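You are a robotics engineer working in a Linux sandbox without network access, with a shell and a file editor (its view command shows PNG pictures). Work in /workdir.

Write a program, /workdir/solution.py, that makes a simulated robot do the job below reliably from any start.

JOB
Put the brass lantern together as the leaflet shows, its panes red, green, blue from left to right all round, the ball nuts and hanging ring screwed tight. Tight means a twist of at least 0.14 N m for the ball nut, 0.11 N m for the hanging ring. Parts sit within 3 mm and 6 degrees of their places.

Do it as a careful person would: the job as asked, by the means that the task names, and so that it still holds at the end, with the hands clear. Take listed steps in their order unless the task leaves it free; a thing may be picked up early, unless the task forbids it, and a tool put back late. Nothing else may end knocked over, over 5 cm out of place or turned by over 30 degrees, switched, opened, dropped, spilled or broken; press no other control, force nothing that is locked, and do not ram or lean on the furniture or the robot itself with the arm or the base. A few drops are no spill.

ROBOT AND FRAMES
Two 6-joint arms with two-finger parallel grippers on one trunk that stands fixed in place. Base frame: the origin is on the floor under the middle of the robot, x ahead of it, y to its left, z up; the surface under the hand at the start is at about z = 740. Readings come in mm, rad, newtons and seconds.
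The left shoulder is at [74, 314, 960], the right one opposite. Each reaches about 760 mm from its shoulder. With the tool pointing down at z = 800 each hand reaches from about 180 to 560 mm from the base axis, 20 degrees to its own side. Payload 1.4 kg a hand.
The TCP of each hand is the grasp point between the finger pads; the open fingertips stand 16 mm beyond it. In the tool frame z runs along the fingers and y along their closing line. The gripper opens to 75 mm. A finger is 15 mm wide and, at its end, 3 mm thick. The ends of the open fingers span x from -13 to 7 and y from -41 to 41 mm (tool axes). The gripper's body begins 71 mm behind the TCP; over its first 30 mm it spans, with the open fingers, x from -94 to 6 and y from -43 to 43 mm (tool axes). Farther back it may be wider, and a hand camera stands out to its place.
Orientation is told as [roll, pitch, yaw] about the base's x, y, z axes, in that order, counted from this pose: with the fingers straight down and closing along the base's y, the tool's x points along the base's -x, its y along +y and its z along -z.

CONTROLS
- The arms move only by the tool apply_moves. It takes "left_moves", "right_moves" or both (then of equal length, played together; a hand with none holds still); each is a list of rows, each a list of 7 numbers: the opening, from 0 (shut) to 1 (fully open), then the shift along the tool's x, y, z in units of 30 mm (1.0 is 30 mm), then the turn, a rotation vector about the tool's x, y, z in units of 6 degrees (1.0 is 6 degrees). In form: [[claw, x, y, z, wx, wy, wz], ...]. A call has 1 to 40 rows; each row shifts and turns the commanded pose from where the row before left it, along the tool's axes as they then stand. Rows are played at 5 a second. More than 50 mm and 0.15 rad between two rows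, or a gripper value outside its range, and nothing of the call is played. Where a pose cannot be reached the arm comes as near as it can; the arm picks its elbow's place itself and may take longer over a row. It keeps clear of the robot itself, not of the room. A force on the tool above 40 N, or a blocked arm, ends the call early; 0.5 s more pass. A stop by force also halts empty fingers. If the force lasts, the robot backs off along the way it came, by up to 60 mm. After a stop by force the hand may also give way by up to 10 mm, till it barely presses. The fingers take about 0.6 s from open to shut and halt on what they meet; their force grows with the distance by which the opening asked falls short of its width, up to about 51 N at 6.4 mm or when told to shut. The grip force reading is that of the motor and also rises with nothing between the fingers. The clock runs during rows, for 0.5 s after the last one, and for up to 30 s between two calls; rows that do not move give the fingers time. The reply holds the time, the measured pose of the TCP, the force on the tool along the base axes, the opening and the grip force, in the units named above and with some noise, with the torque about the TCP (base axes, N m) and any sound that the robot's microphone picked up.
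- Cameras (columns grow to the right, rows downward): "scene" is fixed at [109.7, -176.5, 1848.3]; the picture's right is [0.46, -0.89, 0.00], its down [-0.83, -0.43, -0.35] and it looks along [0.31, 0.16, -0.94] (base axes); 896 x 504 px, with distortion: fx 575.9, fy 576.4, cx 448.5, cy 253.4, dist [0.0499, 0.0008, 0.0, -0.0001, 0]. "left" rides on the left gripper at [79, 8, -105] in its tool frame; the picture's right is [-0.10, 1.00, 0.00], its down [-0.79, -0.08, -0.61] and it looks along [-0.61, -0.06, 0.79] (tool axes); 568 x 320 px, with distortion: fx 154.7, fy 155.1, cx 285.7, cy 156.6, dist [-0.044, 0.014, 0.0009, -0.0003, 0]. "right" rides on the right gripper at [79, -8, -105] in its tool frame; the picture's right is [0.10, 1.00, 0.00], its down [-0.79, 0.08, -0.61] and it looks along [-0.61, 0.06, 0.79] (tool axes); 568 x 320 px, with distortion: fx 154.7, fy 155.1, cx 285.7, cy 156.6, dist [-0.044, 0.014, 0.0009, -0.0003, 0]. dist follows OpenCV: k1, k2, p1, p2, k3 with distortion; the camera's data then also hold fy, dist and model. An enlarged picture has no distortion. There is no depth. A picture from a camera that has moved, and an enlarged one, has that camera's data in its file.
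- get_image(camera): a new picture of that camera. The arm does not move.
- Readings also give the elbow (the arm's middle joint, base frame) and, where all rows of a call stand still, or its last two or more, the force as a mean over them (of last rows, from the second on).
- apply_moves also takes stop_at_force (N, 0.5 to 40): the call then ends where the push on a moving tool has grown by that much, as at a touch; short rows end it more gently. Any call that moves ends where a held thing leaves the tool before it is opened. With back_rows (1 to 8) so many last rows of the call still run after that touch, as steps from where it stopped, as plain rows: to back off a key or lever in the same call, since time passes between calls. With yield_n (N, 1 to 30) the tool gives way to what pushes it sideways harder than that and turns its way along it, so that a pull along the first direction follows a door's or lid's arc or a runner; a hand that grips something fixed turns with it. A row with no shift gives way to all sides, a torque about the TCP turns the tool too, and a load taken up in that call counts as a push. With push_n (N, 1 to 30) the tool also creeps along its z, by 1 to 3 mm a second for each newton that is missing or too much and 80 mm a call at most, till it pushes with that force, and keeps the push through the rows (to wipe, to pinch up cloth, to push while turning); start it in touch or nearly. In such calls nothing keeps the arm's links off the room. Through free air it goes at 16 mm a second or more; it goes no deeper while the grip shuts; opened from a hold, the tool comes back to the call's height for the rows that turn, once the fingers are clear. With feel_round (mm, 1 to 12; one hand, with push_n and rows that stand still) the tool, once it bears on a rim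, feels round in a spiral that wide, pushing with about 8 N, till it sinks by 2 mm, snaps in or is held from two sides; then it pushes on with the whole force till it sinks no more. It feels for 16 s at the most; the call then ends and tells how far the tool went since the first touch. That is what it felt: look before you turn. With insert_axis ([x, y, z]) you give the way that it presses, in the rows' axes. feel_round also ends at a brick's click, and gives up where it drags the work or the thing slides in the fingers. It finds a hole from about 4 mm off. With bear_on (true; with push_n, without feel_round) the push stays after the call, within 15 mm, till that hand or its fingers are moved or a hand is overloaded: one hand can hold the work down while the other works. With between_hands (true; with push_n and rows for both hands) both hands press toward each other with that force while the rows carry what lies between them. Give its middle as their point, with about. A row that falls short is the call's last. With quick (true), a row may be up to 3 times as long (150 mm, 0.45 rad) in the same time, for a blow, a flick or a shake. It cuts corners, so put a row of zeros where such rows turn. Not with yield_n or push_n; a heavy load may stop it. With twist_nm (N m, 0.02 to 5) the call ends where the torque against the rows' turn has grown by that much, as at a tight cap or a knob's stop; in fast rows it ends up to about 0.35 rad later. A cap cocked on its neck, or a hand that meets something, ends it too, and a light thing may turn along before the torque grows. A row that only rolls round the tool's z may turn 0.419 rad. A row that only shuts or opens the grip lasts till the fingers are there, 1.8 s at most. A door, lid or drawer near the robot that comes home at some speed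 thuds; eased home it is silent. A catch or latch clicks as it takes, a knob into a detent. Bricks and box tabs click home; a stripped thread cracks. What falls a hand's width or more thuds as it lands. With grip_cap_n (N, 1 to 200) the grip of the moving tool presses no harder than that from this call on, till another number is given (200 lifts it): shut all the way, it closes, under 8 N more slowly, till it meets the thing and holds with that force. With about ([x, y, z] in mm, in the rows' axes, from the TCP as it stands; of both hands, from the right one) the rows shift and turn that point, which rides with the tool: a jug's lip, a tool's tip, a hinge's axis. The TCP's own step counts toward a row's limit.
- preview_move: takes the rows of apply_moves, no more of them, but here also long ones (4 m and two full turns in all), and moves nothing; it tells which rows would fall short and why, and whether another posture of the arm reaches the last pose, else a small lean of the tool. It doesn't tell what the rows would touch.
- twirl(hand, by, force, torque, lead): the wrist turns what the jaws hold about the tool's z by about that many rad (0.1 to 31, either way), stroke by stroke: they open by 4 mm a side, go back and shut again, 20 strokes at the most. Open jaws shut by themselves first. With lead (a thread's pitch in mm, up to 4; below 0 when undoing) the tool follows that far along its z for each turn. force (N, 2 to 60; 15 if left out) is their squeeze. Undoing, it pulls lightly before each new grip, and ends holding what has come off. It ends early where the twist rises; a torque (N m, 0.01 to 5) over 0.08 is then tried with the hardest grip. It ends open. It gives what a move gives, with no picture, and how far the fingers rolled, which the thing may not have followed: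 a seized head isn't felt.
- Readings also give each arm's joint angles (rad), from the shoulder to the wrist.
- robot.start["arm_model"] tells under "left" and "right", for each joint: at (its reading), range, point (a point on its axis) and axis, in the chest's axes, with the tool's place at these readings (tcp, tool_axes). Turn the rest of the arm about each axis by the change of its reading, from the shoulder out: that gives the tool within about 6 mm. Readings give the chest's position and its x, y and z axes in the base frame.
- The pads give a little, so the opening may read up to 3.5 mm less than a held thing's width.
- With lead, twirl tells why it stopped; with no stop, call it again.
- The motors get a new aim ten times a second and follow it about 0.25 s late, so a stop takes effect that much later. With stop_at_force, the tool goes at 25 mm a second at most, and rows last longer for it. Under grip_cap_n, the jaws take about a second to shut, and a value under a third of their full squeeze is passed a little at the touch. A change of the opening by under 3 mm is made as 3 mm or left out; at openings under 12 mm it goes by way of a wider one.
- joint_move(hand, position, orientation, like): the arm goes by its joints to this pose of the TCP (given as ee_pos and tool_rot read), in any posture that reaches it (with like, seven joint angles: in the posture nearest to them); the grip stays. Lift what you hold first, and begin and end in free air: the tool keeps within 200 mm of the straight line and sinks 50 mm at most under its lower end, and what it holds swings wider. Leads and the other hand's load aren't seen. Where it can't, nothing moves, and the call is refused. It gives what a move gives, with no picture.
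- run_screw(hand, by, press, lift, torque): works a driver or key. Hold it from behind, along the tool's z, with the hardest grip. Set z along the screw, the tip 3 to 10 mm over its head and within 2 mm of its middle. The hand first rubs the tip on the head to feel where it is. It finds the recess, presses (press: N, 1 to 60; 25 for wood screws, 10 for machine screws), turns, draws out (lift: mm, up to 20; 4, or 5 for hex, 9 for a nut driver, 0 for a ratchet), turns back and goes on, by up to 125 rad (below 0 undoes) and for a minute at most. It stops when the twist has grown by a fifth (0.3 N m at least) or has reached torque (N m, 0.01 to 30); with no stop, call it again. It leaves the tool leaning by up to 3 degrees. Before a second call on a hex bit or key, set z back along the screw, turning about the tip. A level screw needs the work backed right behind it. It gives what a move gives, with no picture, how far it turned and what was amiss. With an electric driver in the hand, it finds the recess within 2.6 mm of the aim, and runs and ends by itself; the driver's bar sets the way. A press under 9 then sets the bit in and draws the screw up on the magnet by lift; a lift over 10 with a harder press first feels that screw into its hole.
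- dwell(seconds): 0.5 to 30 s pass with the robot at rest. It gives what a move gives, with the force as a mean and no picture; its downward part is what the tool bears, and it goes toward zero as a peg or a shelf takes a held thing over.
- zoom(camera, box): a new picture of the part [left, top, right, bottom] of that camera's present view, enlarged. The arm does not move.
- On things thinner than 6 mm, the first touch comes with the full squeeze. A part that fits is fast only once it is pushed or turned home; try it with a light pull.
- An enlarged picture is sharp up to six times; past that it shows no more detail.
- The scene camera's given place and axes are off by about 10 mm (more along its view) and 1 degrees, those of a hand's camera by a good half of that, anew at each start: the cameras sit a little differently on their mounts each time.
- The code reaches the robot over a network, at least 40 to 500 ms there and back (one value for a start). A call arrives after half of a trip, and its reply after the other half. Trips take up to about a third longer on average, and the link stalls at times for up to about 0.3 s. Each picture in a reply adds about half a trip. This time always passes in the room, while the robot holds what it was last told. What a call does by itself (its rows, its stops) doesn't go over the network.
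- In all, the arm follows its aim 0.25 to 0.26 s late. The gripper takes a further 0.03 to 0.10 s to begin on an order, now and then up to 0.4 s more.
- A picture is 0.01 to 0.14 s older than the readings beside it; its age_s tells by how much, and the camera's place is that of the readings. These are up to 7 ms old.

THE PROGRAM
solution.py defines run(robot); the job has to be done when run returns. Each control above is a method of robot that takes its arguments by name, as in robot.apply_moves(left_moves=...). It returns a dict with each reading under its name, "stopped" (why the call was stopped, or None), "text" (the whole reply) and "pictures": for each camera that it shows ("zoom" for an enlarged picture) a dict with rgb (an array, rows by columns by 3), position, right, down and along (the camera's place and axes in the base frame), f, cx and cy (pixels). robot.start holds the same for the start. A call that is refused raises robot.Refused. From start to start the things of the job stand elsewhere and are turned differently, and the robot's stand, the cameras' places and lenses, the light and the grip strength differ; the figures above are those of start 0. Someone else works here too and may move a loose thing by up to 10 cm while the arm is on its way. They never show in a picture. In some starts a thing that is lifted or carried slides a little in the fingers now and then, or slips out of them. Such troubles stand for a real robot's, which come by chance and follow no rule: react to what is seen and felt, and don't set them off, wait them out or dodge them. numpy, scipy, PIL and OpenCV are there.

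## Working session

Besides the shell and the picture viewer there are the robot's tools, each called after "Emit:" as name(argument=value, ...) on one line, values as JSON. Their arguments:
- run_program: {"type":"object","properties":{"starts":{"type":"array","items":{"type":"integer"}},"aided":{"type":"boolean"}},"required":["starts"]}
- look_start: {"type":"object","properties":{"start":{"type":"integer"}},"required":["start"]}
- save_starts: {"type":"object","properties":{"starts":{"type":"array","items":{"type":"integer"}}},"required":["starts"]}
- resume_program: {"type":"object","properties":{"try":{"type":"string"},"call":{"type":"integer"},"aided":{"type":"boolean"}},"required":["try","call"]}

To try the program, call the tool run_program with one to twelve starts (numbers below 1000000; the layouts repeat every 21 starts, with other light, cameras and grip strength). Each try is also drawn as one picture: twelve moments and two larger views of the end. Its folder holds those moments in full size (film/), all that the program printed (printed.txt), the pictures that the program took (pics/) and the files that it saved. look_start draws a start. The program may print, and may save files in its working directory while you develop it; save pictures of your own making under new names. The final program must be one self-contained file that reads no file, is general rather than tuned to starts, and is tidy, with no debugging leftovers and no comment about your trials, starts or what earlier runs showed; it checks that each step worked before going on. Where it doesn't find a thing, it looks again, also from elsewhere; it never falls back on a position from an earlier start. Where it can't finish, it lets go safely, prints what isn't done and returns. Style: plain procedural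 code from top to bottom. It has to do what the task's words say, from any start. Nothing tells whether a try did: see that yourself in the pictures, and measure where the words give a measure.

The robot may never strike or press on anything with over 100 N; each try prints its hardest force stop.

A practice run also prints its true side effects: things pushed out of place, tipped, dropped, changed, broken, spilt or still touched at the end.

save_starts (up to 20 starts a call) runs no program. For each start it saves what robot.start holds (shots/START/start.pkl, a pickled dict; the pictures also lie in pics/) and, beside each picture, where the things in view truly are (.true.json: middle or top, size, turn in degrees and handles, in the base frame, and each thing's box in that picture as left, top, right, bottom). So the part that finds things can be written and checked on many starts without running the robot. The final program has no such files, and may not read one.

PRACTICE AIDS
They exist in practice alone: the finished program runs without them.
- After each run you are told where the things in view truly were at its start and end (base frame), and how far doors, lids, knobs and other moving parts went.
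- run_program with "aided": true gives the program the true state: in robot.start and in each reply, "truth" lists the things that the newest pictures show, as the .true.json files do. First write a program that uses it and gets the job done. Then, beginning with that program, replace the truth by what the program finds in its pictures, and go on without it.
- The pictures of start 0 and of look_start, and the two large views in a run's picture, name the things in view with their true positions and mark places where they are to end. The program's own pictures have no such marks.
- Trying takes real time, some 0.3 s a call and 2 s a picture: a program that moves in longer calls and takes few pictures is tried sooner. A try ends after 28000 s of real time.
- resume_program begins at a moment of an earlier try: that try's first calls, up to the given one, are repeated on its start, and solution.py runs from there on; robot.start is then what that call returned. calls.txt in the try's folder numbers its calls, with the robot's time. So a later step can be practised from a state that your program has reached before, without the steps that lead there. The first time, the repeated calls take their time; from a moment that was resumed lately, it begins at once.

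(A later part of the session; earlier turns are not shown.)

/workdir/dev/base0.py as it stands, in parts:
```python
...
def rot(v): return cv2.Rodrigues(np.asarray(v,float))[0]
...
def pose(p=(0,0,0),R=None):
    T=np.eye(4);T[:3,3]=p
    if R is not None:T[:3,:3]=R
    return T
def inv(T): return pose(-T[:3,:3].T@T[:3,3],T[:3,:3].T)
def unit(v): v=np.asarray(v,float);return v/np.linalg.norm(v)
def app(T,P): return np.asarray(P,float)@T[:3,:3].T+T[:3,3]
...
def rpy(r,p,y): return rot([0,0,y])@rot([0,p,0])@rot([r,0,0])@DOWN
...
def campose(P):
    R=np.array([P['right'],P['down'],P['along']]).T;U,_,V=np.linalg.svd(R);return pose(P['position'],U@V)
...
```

```bash
cd /workdir; ls -la --time-style=full-iso runs/004_start0 runs/004_start2 | head -30; cat runs/004_start0/printed.txt | head; tail -3 runs/004_start0/calls.txt; ps aux | head -20; cd dev; python3 - <<'E'
from base0 import *
st=pickle.load(open('../shots/0/start.pkl','rb'))
print(app(pose(st['left_ee_pos'],rpy(*st['left_tool_rot'])),[100,0,-105]))
E
```

```text
runs/004_start0:
total 24
drwxr-xr-x 4 agent agent 4096 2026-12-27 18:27:23.727886264 +0000 .
drwxr-xr-x 6 agent agent 4096 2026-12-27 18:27:23.395886252 +0000 ..
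drwxr-xr-x 2 agent agent 4096 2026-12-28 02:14:03.712909641 +0000 .link
drwxr-xr-x 2 agent agent 4096 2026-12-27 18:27:37.698449314 +0000 pics
-rw-r--r-- 1 agent agent    0 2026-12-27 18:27:23.707886263 +0000 printed.txt
-rw-r--r-- 1 agent agent 6196 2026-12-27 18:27:23.400333596 +0000 solution.py

runs/004_start2:
total 63888
drwxr-xr-x 4 agent agent     4096 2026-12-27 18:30:05.571892179 +0000 .
drwxr-xr-x 6 agent agent     4096 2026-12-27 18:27:23.395886252 +0000 ..
-rw-r--r-- 1 agent agent     3235 1970-01-01 00:00:00.000000000 +0000 calls.txt
drwxr-xr-x 2 agent agent     4096 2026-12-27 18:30:05.519892177 +0000 film
-rw-r--r-- 1 agent agent  1424776 1970-01-01 00:00:00.000000000 +0000 film.png
-rw-r--r-- 1 agent agent 63950836 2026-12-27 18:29:55.719891819 +0000 log.pkl
drwxr-xr-x 2 agent agent    12288 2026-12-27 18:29:55.604515814 +0000 pics
-rw-r--r-- 1 agent agent     4211 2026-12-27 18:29:49.355891586 +0000 printed.txt
-rw-r--r-- 1 agent agent     6196 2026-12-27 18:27:22.156085430 +0000 solution.py
USER       PID %CPU %MEM    VSZ   RSS TTY      STAT START   TIME COMMAND
root         1  0.1  0.3  64664 12676 ?        S<Ll Dec27   0:49 /process_api --firecracker-init --addr 0.0.0.0:2024 --max-ws-buffer-size 32768 --block-local-connections --log-vsock-port 5002 --control-vsock-port 5001 --listen-vsock-port 2024 --tcp-readiness-only --auth-required
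root         2  0.0  0.0      0     0 ?        S    Dec27   0:00 [kthreadd]
root         3  0.0  0.0      0     0 ?        S    Dec27   0:00 [pool_workqueue_release]
root         4  0.0  0.0      0     0 ?        I<   Dec27   0:00 [kworker/R-rcu_gp]
root         5  0.0  0.0      0     0 ?        I<   Dec27   0:00 [kworker/R-sync_wq]
root         6  0.0  0.0      0     0 ?        I<   Dec27   0:00 [kworker/R-kvfree_rcu_reclaim]
root         7  0.0  0.0      0     0 ?        I<   Dec27   0:00 [kworker/R-slub_flushwq]
root         8  0.0  0.0      0     0 ?        I<   Dec27   0:00 [kworker/R-netns]
root        10  0.0  0.0      0     0 ?        I<   Dec27   0:00 [kworker/0:0H-kblockd]
root        11  0.0  0.0      0     0 ?        I    Dec27   0:01 [kworker/0:1-virtio_vsock]
root        13  0.0  0.0      0     0 ?        I<   Dec27   0:00 [kworker/R-mm_percpu_wq]
root        14  0.0  0.0      0     0 ?        S    Dec27   0:00 [ksoftirqd/0]
root        15  0.0  0.0      0     0 ?        I    Dec27   0:00 [rcu_preempt]
root        16  0.0  0.0      0     0 ?        S    Dec27   0:00 [rcu_exp_par_gp_kthread_worker/0]
root        17  0.0  0.0      0     0 ?        S    Dec27   0:00 [rcu_exp_gp_kthread_worker]
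root        18  0.0  0.0      0     0 ?        S    Dec27   0:00 [migration/0]
root        19  0.0  0.0      0     0 ?        I<   Dec27   0:00 [kworker/R-vmap_drain]
root        20  0.0  0.0      0     0 ?        I<   Dec27   0:00 [kworker/R-vmap_drain_helpers]
root        21  0.0  0.0      0     0 ?        S    Dec27   0:00 [cpuhp/0]
[ 119.1   506.15 1087.99]tail: cannot open 'runs/004_start0/calls.txt' for reading: No such file or directory
```

```bash
cd /workdir/dev; python3 - <<'E'
from base0 import *
L=pickle.load(open('../runs/004_start2/log.pkl','rb'))
print(len(L),[ (i,p['tag']) for i,p in enumerate(L) if i<16 or i>100])
ims=[cv2.resize(L[i]['rgb'][...,::-1],(568,320)) for i in (14,15,17,21,25,58,59,63,69)]
cv2.imwrite('/tmp/a.png',np.vstack([np.hstack(ims[i:i+3]) for i in (0,3,6)]))
ims=[L[i]['rgb'][:500,:,::-1] for i in (102,103,104,105)]
cv2.imwrite('/tmp/b.png',np.vstack([np.hstack(ims[i:i+2]) for i in (0,2)]))
E
```

```text
109 [(0, 'finger'), (1, 'finger'), (2, 'finger'), (3, 'finger'), (4, 'finger'), (5, 'finger'), (6, 'finger'), (7, 'finger'), (8, 'finger'), (9, 'finger'), (10, 'finger'), (11, 'finger'), (12, 'finger'), (13, 'finger'), (14, 'finger'), (15, 'finger'), (101, 'calz'), (102, 'cal'), (103, 'calz'), (104, 'scene'), (105, 'scene'), (106, 'scene'), (107, 'scene'), (108, 'scene')]Traceback (most recent call last):
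  File "<stdin>", line 7, in <module>
    return _nx.concatenate(arrs, 1, dtype=dtype, casting=casting)
           ~~~~~~~~~~~~~~~^^^^^^^^^^^^^^^^^^^^^^^^^^^^^^^^^^^^^^^
ValueError: all the input array dimensions except for the concatenation axis must match exactly, but along dimension 0, the array at index 0 has size 320 and the array at index 1 has size 319
```

View /tmp/a.png

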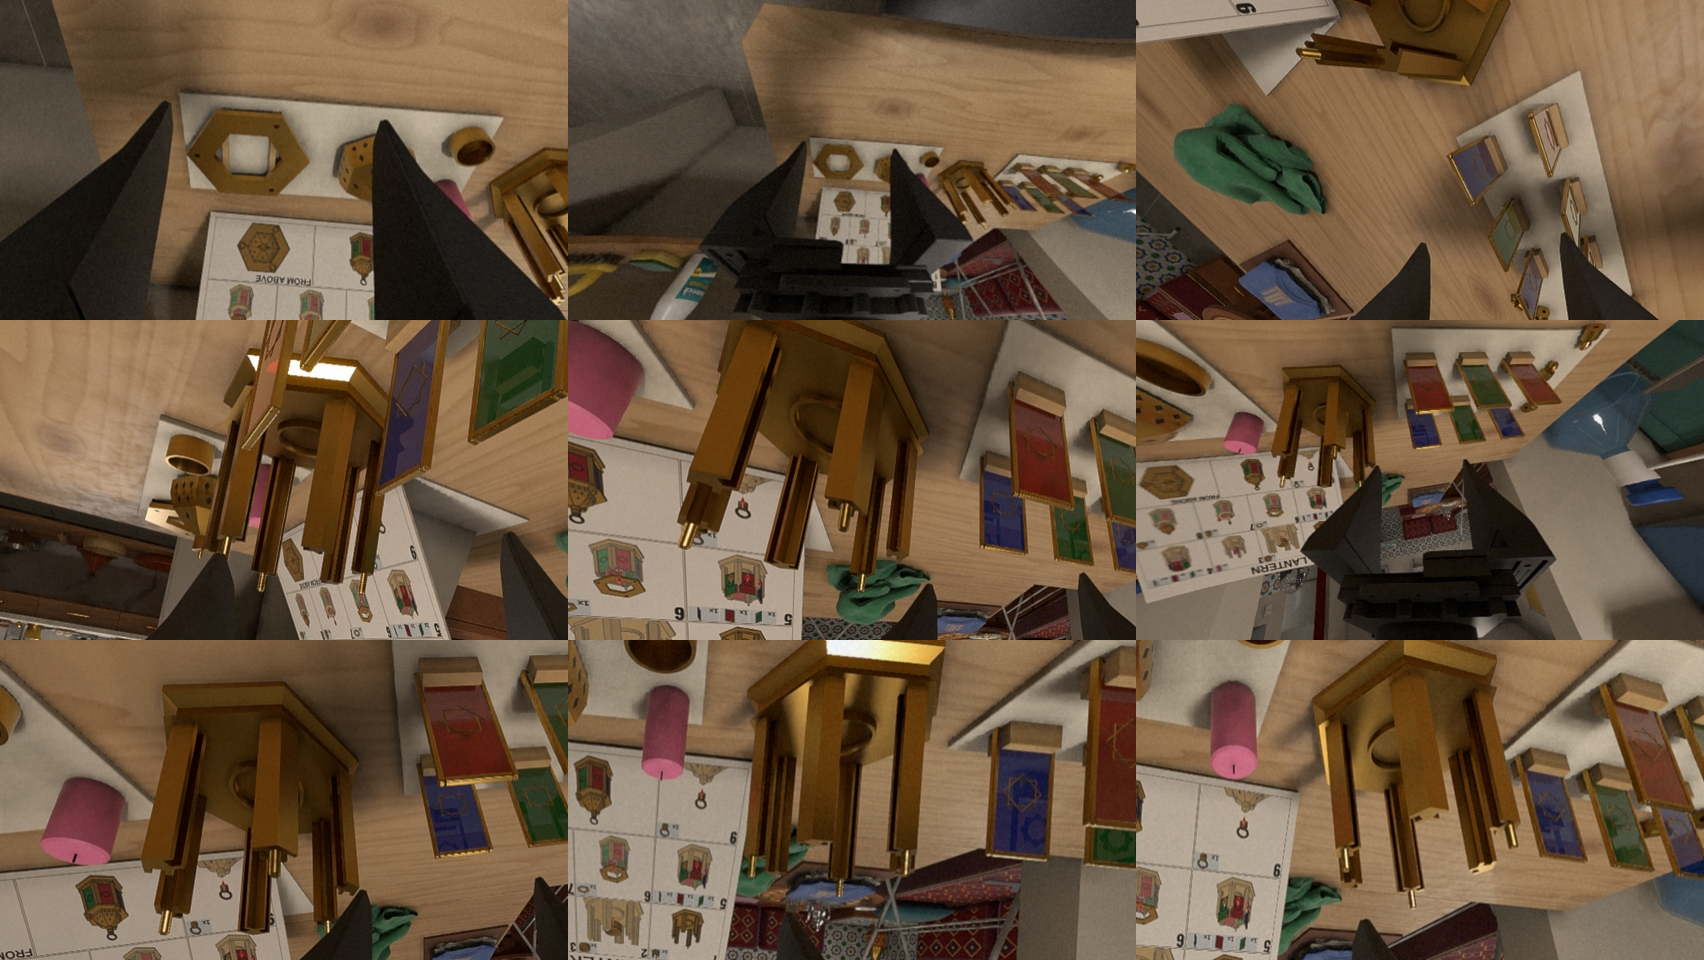

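```bash
cd /workdir/dev; python3 - <<'E'
from base0 import *
L=pickle.load(open('../runs/004_start2/log.pkl','rb'))
a=cv2.imread('../runs/002_start0/pics/006_zoom.png')[20:480,270:620]
b=L[104]['rgb'][...,::-1][:,230:680]
print(b.shape)
a=cv2.resize(a,None,fx=2.2,fy=2.2,interpolation=cv2.INTER_CUBIC);b=cv2.resize(b,(int(450*a.shape[0]/b.shape[0]),a.shape[0]),interpolation=cv2.INTER_CUBIC)
g=lambda x:(255*(x/255.)**.7).astype(np.uint8)
cv2.imwrite('/tmp/b.png',g(np.hstack([a,b])))
E
```

```text
(506, 450, 3)
```

View /tmp/b.png

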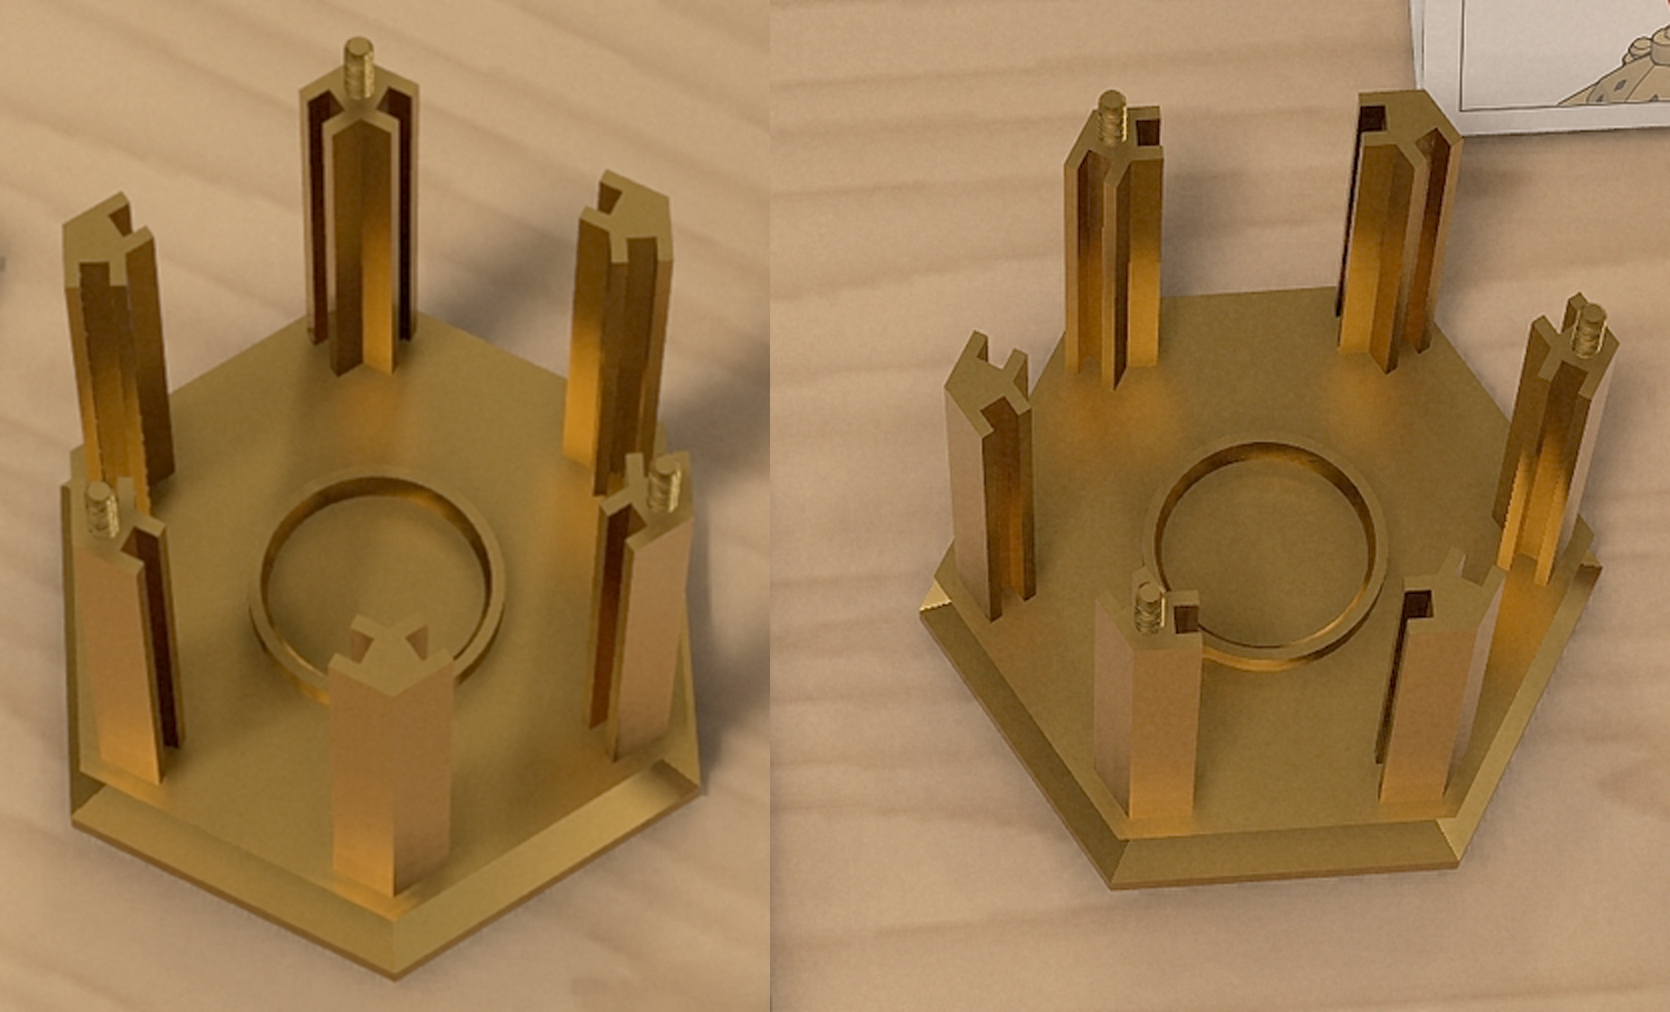

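```bash
cd /workdir/dev; python3 - <<'E'
from base0 import *
L=pickle.load(open('../runs/004_start2/log.pkl','rb'))
g=lambda x:(255*(x/255.)**.65).astype(np.uint8)
ims=[cv2.resize(g(L[i]['rgb'][::-1,::-1,::-1]),(852,480),interpolation=cv2.INTER_CUBIC) for i in (59,63,65,71,77,81)]
cv2.imwrite('/tmp/a.png',np.vstack([np.hstack(ims[i:i+2]) for i in (0,2,4)]))
E
```

```text
(no output)
```

View /tmp/a.png

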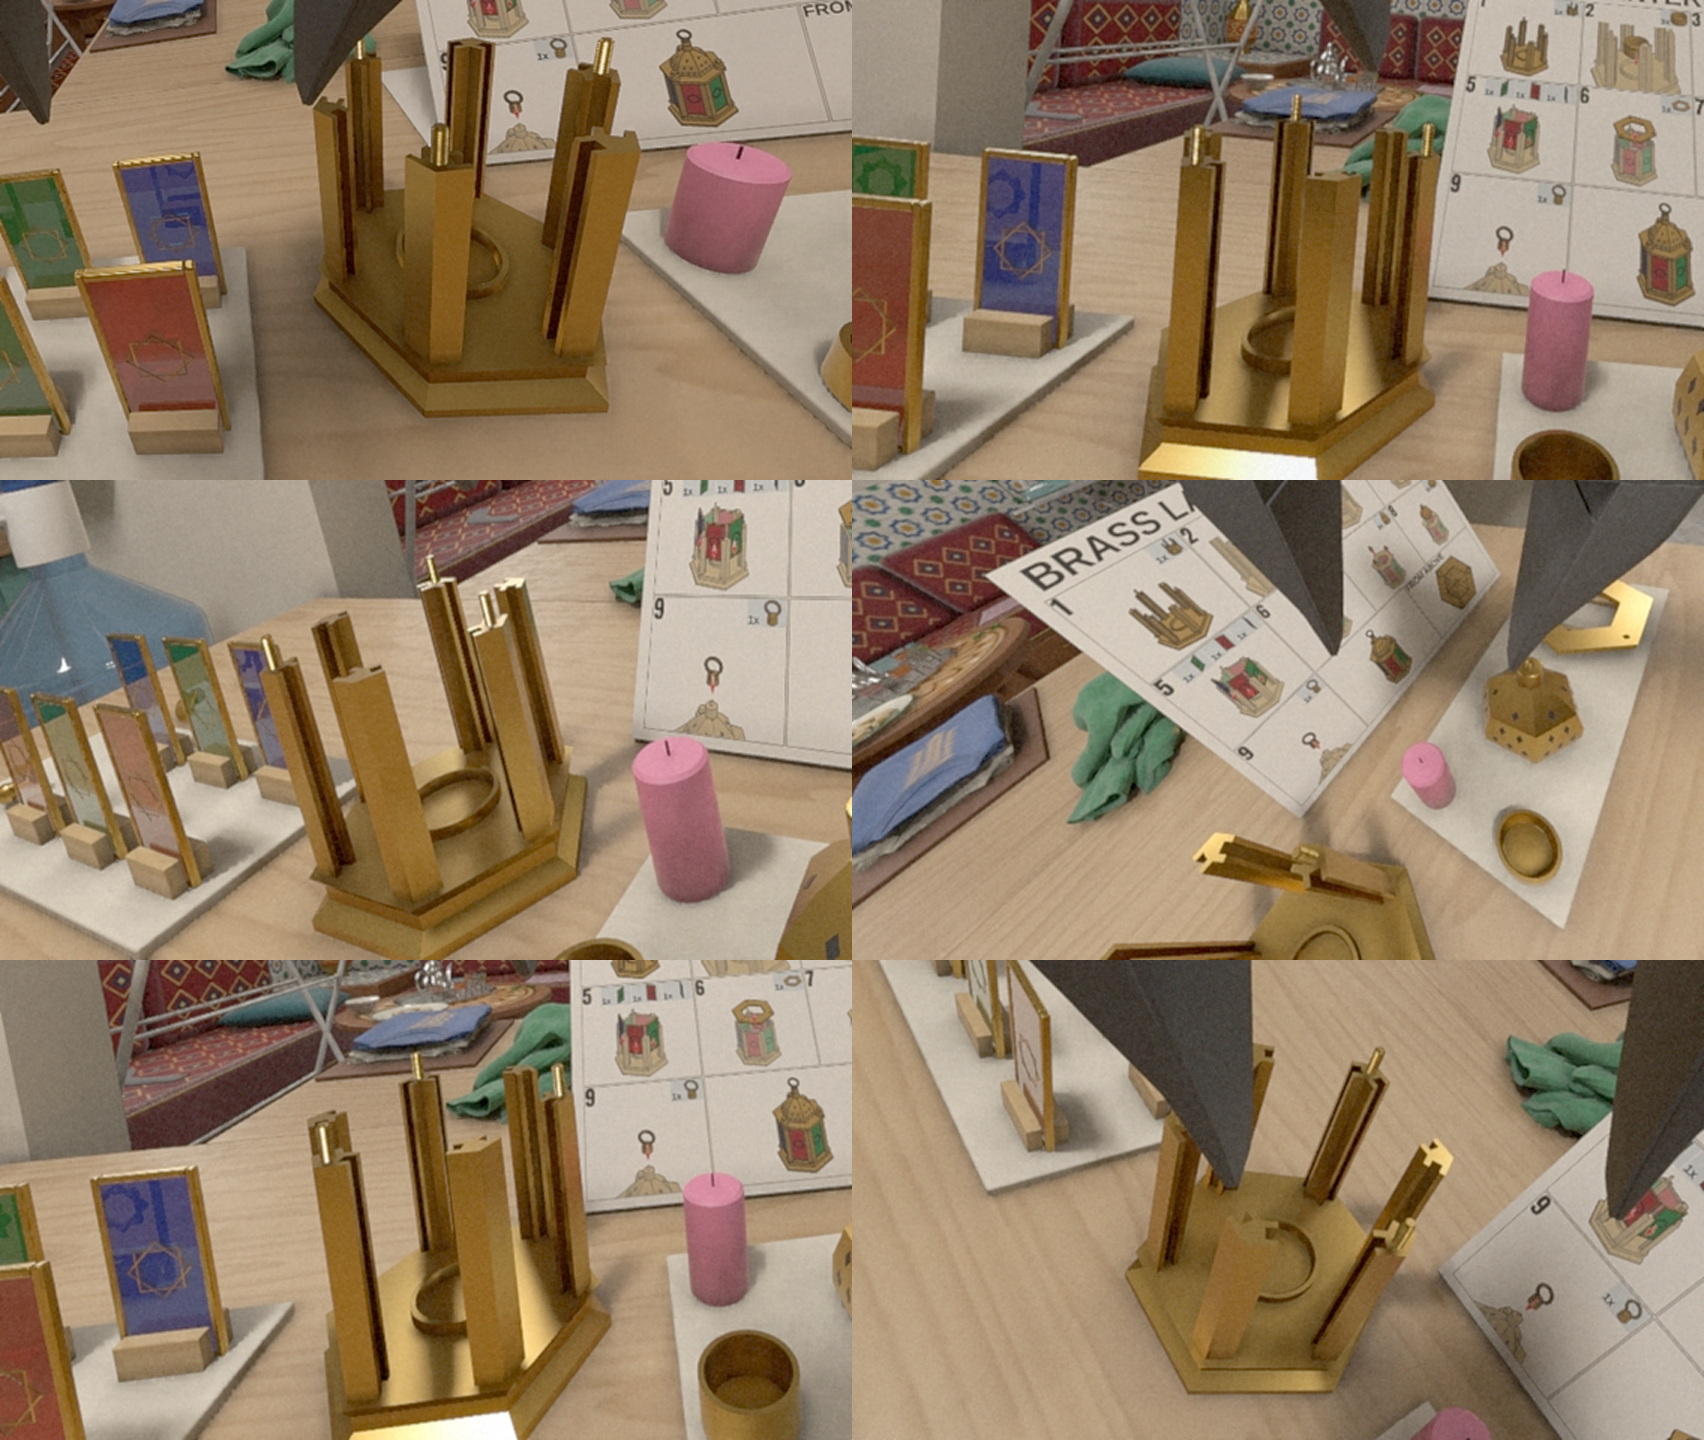

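```bash
cd /workdir/dev; cat > eng0.py <<'E'
from base0 import *
from scipy.spatial import Delaunay
def mesh(V,F,crease=0.3):
    V=np.asarray(V,float);F=np.asarray(F)
    _,first,same=np.unique(V.round(4)+0.0,axis=0,return_index=True,return_inverse=True)
    F=first[same.ravel()][F]
    N=np.cross(V[F[:,1]]-V[F[:,0]],V[F[:,2]]-V[F[:,0]]);A=np.linalg.norm(N,axis=1)
    F,N=F[A>1e-9],N[A>1e-9]/A[A>1e-9,None]
    seen={};E=[]
    for i,f in enumerate(F):
        for a,b in zip(f,np.roll(f,-1)):
            j=seen.get((b,a))
            if j is not None and N[i]@N[j]<0.99999:E.append((a,b,i,j))
            seen[a,b]=i
    E=np.array(E)
    return dict(tri=V[F],edge=V[E[:,:2]],normals=N[E[:,2:]],sharp=(N[E[:,2]]*N[E[:,3]]).sum(1)<np.cos(crease))
def bands(K,n):
    k,i=np.mgrid[:K-1,:n].reshape(2,-1);a,b=k*n+i,k*n+(i+1)%n
    return np.vstack([np.c_[a,b,b+n],np.c_[a,b+n,a+n]])
def lathe(profile,n=24,crease=0.5,phase=0):
    a=np.arange(n)*2*np.pi/n+phase
    return mesh([(r*np.cos(t),r*np.sin(t),z) for r,z in profile for t in a],bands(len(profile),n),crease)
def prism(poly,z0,z1,cap=None):
    poly=np.asarray(poly,float);n=len(poly)
    if cap is None:cap=[(0,i,i+1) for i in range(1,n-1)]
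    cap=np.array(cap)
    return mesh([(*p,z) for z in(z0,z1) for p in poly],np.vstack([bands(2,n),cap+n,cap[:,::-1]]))
def box(lo,hi): return prism([(lo[0],lo[1]),(hi[0],lo[1]),(hi[0],hi[1]),(lo[0],hi[1])],lo[2],hi[2])
def moved(m,T): return dict(tri=app(T,m['tri']),edge=app(T,m['edge']),normals=m['normals']@T[:3,:3].T,sharp=m['sharp'])
def join(*ms): return {k:np.concatenate([m[k] for m in ms]) for k in ms[0]}
def rz(a,p=(0,0,0)): return pose(p,rot([0,0,a]))
def twist(x): return pose(x[:3],rot(x[3:6]))
def make_view(P):
    img=P['rgb'];K=np.array([[P['f'],0,P['cx']],[0,P.get('fy') or P['f'],P['cy']],[0,0,1.]])
    if P.get('dist') is not None: img=cv2.undistort(img,K,np.array(P['dist'],float))
    lg=np.log(cv2.GaussianBlur(img.astype(np.float32),(0,0),0.7)+25)
    mean=lg.mean(2,keepdims=True)
    return dict(rgb=img,K=K,feat=mean+2*(lg-mean),given=campose(P),cam=P.get('cam'))
def project(K,X): return X[...,:2]/X[...,2:]*[K[0,0],K[1,1]]+K[:2,2]
def hidden(X,tri,slack=0.6):
    det=np.einsum('ij,ij->i',tri[:,0],np.cross(tri[:,1],tri[:,2]));keep=(det<-1e-6)&(tri[:,:,2].max(1)>0)
    t=tri[keep];det=det[keep,None]
    X=(X*(1-slack/np.linalg.norm(X,axis=1,keepdims=True))).astype(np.float32)
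    a,b,c=(X@(np.cross(t[:,i],t[:,(i+1)%3])/det).T.astype(np.float32) for i in range(3))
    return ((np.minimum(np.minimum(a,b),c)>0)&(a+b+c>1)).any(1)
def outline(view,m,T,tri,step=5.):
    """visible edge samples of model m at camera-from-model T"""
    eye=inv(T)[:3,3];front=np.einsum('ekj,ej->ek',m['normals'],eye-m['edge'][:,0])>0
    rim=front[:,0]!=front[:,1];E=app(T,m['edge'])
    idx=np.flatnonzero((rim|(m['sharp']&front.all(1)))&(E[:,:,2].min(1)>15))
    U=project(view['K'],E[idx]);length=np.minimum(np.linalg.norm(U[:,1]-U[:,0],axis=1),900)
    cum=np.r_[0,np.cumsum(length)];s=np.arange(step/2,cum[-1],step);k=np.searchsorted(cum,s,'right')-1
    t=(s-cum[k])/length[k];e=idx[k];X=E[e,0]+(E[e,1]-E[e,0])*t[:,None]
    u=project(view['K'],X);H,W=view['rgb'].shape[:2]
    keep=(u>3).all(1)&(u<[W-4,H-4]).all(1)
    keep[keep]=~hidden(X[keep],tri)
    d=(U[k,1]-U[k,0]);d/=np.linalg.norm(d,axis=1,keepdims=True)
    n=np.c_[-d[:,1],d[:,0]]*np.where(front[e,0],1,-1)[:,None]
    return dict(e=e[keep],t=t[keep],X=app(inv(T),X[keep]),u=u[keep],n=n[keep],rim=rim[e][keep])
def profiles(img,u,n,R):
    s=np.arange(-R,R+1,dtype=np.float32);out=0
    for w in(-1.5,0,1.5):
        p=(u[:,None]+n[:,None]*s[None,:,None]+w*np.c_[n[:,1],-n[:,0]][:,None]).astype(np.float32)
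        out=out+cv2.remap(img,p[...,0],p[...,1],cv2.INTER_LINEAR,borderMode=cv2.BORDER_REPLICATE)/3
    return out
def edges_near(view,o,R):
    p=profiles(view['feat'],o['u'],o['n'],R+2);g=np.linalg.norm(p[:,2:]-p[:,:-2],axis=2)
    a,b,c=g[:,:-2],g[:,1:-1],g[:,2:];peak=(b>a)&(b>=c)
    off=np.arange(-R,R+1)+np.where(peak,0.5*(a-c)/np.minimum(a-2*b+c,-1e-6),0)
    w=np.where(peak,b**2/(b**2+0.2**2),0)*(b>0.05)
    return off,w
def jac(K,X,n):
    """d(normal offset)/d(camera-frame twist)"""
    z=X[:,2:];g=np.c_[n*[K[0,0],K[1,1]]/z,-(n*[K[0,0],K[1,1]]*X[:,:2]).sum(1,keepdims=True)/z**2]
    return np.c_[g,np.cross(X,g)]
def assoc(off,w,d,sig):
    p=w*np.exp(-0.5*((off-d[:,None])/sig)**2);S=p.sum(1)
    return (p*off).sum(1)/(S+1e-9)-d,S/(S+0.25)
def draw(view,items,scale=1,gamma=.7):
    img=cv2.resize((255*(view['rgb'][...,::-1]/255.)**gamma).astype(np.uint8),None,fx=scale,fy=scale,interpolation=cv2.INTER_CUBIC)
    tri=np.concatenate([app(T,m['tri']) for m,T in items])
    for m,T in items:
        o=outline(view,m,T,tri,4./scale)
        for u in ((o['u']+.5)*scale-.5).round().astype(int): img[u[1],u[0]]=(255,255,0)
    return img
def grid(ims,c,path='/tmp/a.png'):
    h=max(i.shape[0] for i in ims);w=max(i.shape[1] for i in ims)
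    ims=[np.pad(i,((0,h-i.shape[0]),(0,w-i.shape[1]),(0,0))) for i in ims];ims+=[ims[0]*0]*(-len(ims)%c)
    cv2.imwrite(path,np.vstack([np.hstack(ims[i:i+c]) for i in range(0,len(ims),c)]))
def frame_model(p):
    z1,R2,z2,z3,R4,z4,ap_o,ap_i,so,si,half,sl,top,Rs,rs,ri,ro,zr,zf,R1=p
    base=lathe([(0,0),(R1,0),(R1,z1),(R2,z2),(R2,z3),(R4,z4),(R4,zf),(0,zf)],6,0.3)
    t=np.tan(np.pi/6);c,s=np.cos(np.pi/6),0.5
    hp=[(ap_o,-half),(so,-half),(so,-sl),(si,-sl),(si,-half),(ap_i,-half)]
    A=[(a*c-b*s,a*s+b*c) for a,b in hp]
    poly=[(ap_o/c,0)]+A+[(ap_i/c,0)]+[(x,-y) for x,y in A[::-1]]
    half_cap=[(0,1,3),(1,2,3),(0,3,4),(0,4,7),(4,5,6),(4,6,7)]
    cap=half_cap+[tuple((14-i)%14 for i in f[::-1]) for f in half_cap]
    post=prism(poly,zf,top,cap)
    stud=moved(lathe([(0,top),(rs,top),(rs,156.),(rs-1,157),(0,157)],12,0.6),pose([Rs,0,0]))
    seat=lathe([(ri,zf),(ro,zf),(ro,zr),(ri,zr),(ri,zf)],32)
    return join(base,seat,*[moved(post,rz(k*np.pi/3)) for k in range(6)],*[moved(stud,rz(k*2*np.pi/3)) for k in range(3)])
FP=np.array([4,70,14,20,76,25,61,49,58.3,51.7,21,27,138,64,3,24,27,34,26,80.])
PANE=box([-26,-2.5,-55],[26,2.5,55])
def tpose(t,z=None):
    c=list(t['centre'])
    if z is not None:c[2]=z
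    return rz(np.radians(t['yaw']),c)
def coarse(view,items,R=40,angles=np.radians(np.arange(-6,6.1,1.5))):
    """camera rotation that best lays the outlines on the picture's edges"""
    f=cv2.GaussianBlur(view['feat'],(0,0),.8);gx=cv2.Sobel(f,cv2.CV_32F,1,0)/4;gy=cv2.Sobel(f,cv2.CV_32F,0,1)/4
    maps=[]
    for a in np.arange(8)*np.pi/8:
        g=np.linalg.norm(gx*np.cos(a)+gy*np.sin(a),axis=2);m=np.linalg.norm(gx,axis=2)**2+np.linalg.norm(gy,axis=2)**2
        e=(g**2/(m+1e-6))**3*m/(m+.12**2);e=cv2.GaussianBlur(e.astype(np.float32),(0,0),1.2);maps.append(np.pad(e-cv2.blur(e,(25,25)),R+60))
    tri=np.concatenate([app(T,m['tri']) for m,T in items]);O=[outline(view,m,T,tri,8) for m,T in items]
    X=np.concatenate([app(T,o['X']) for o,(m,T) in zip(O,items)]);n=np.concatenate([o['n'] for o in O]);b=np.round(np.arctan2(n[:,1],n[:,0])/np.pi*8).astype(int)%8
    c=unit(X.mean(0));best=(-1e9,)
    for a in angles:
      for sc in (.96,1,1.04):
        D=pose(X.mean(0)*(sc-1),rot(c*a));u=project(view['K'],app(D,X)).round().astype(int)+60;S=np.zeros((2*R+1,2*R+1),np.float32)
        for (x,y),k in zip(u,b):
            w=maps[k][y:y+2*R+1,x:x+2*R+1]
            if w.shape==S.shape:S+=w
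        y,x=np.unravel_index(S.argmax(),S.shape)
        if S.max()>best[0]:
            c2=unit(np.linalg.solve(view['K'],[*(project(view['K'],c)+[x-R,y-R]),1]));best=(S.max(),pose(R=rot(np.cross(c,c2)))@D)
    return best[1]
def fitcam(view,items,sigs=(4,3,2,1.5,1,1)):
    D=np.eye(4)
    for sig in sigs:
        it=[(m,D@T) for m,T in items];tri=np.concatenate([app(T,m['tri']) for m,T in it]);O=[outline(view,m,T,tri) for m,T in it]
        o={k:np.concatenate([x[k] for x in O]) for k in('u','n')};X=np.concatenate([app(T,x['X']) for x,(m,T) in zip(O,it)])
        off,w=edges_near(view,o,int(3*sig)+2);J=jac(view['K'],X,o['n']);x=np.zeros(6)
        for _ in range(8):
            r,W=assoc(off,w,J@x,sig);x+=np.linalg.solve(J.T@(J*W[:,None])+np.diag([1e-2]*3+[1e2]*3),J.T@(W*r))
        D=twist(x)@D
    return D,W.mean(),len(W)
E
cat > t1.py <<'E'
from eng0 import *
L=pickle.load(open('../runs/004_start2/log.pkl','rb'))
import json
TT=json.load(open('../shots/2/pics/000_scene.true.json'))['things']
F=frame_model(FP)
world=[(F,tpose(TT[0],740)@rz(np.pi/3*0))]+[(PANE,tpose(t)) for t in TT if 'pane' in t['name']]+[(box([-190,-80,0],[190,80,8]),rz(np.radians(-89),[500,-376,740]))]
ims=[]
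for i in (104,59,63,65,77,21):
    v=make_view(L[i]);it=[(m,inv(v['given'])@T) for m,T in world]
    t=time.time();D=coarse(v,it);it=[(m,D@T) for m,T in it];t1=time.time();D2,s,n=fitcam(v,it);it=[(m,D2@T) for m,T in it]
    print(i,s,n,t1-t,time.time()-t1)
    ims.append(draw(v,it,1.5 if i<104 else 1))
grid(ims,2)
E
timeout 300 python3 t1.py
```

```text
104 0.6315553000103366 2286 0.453610897064209 0.11178374290466309
59 0.6239500199870723 1634 0.20511746406555176 0.07450103759765625
63 0.6051076129987483 1498 0.1924886703491211 0.0696556568145752
65 0.6347248561970629 1860 0.21553564071655273 0.0776054859161377
77 0.6124215423865059 1485 0.1956326961517334 0.0770266056060791
21 0.6291874471430818 1608 0.20740938186645508 0.07445979118347168
```

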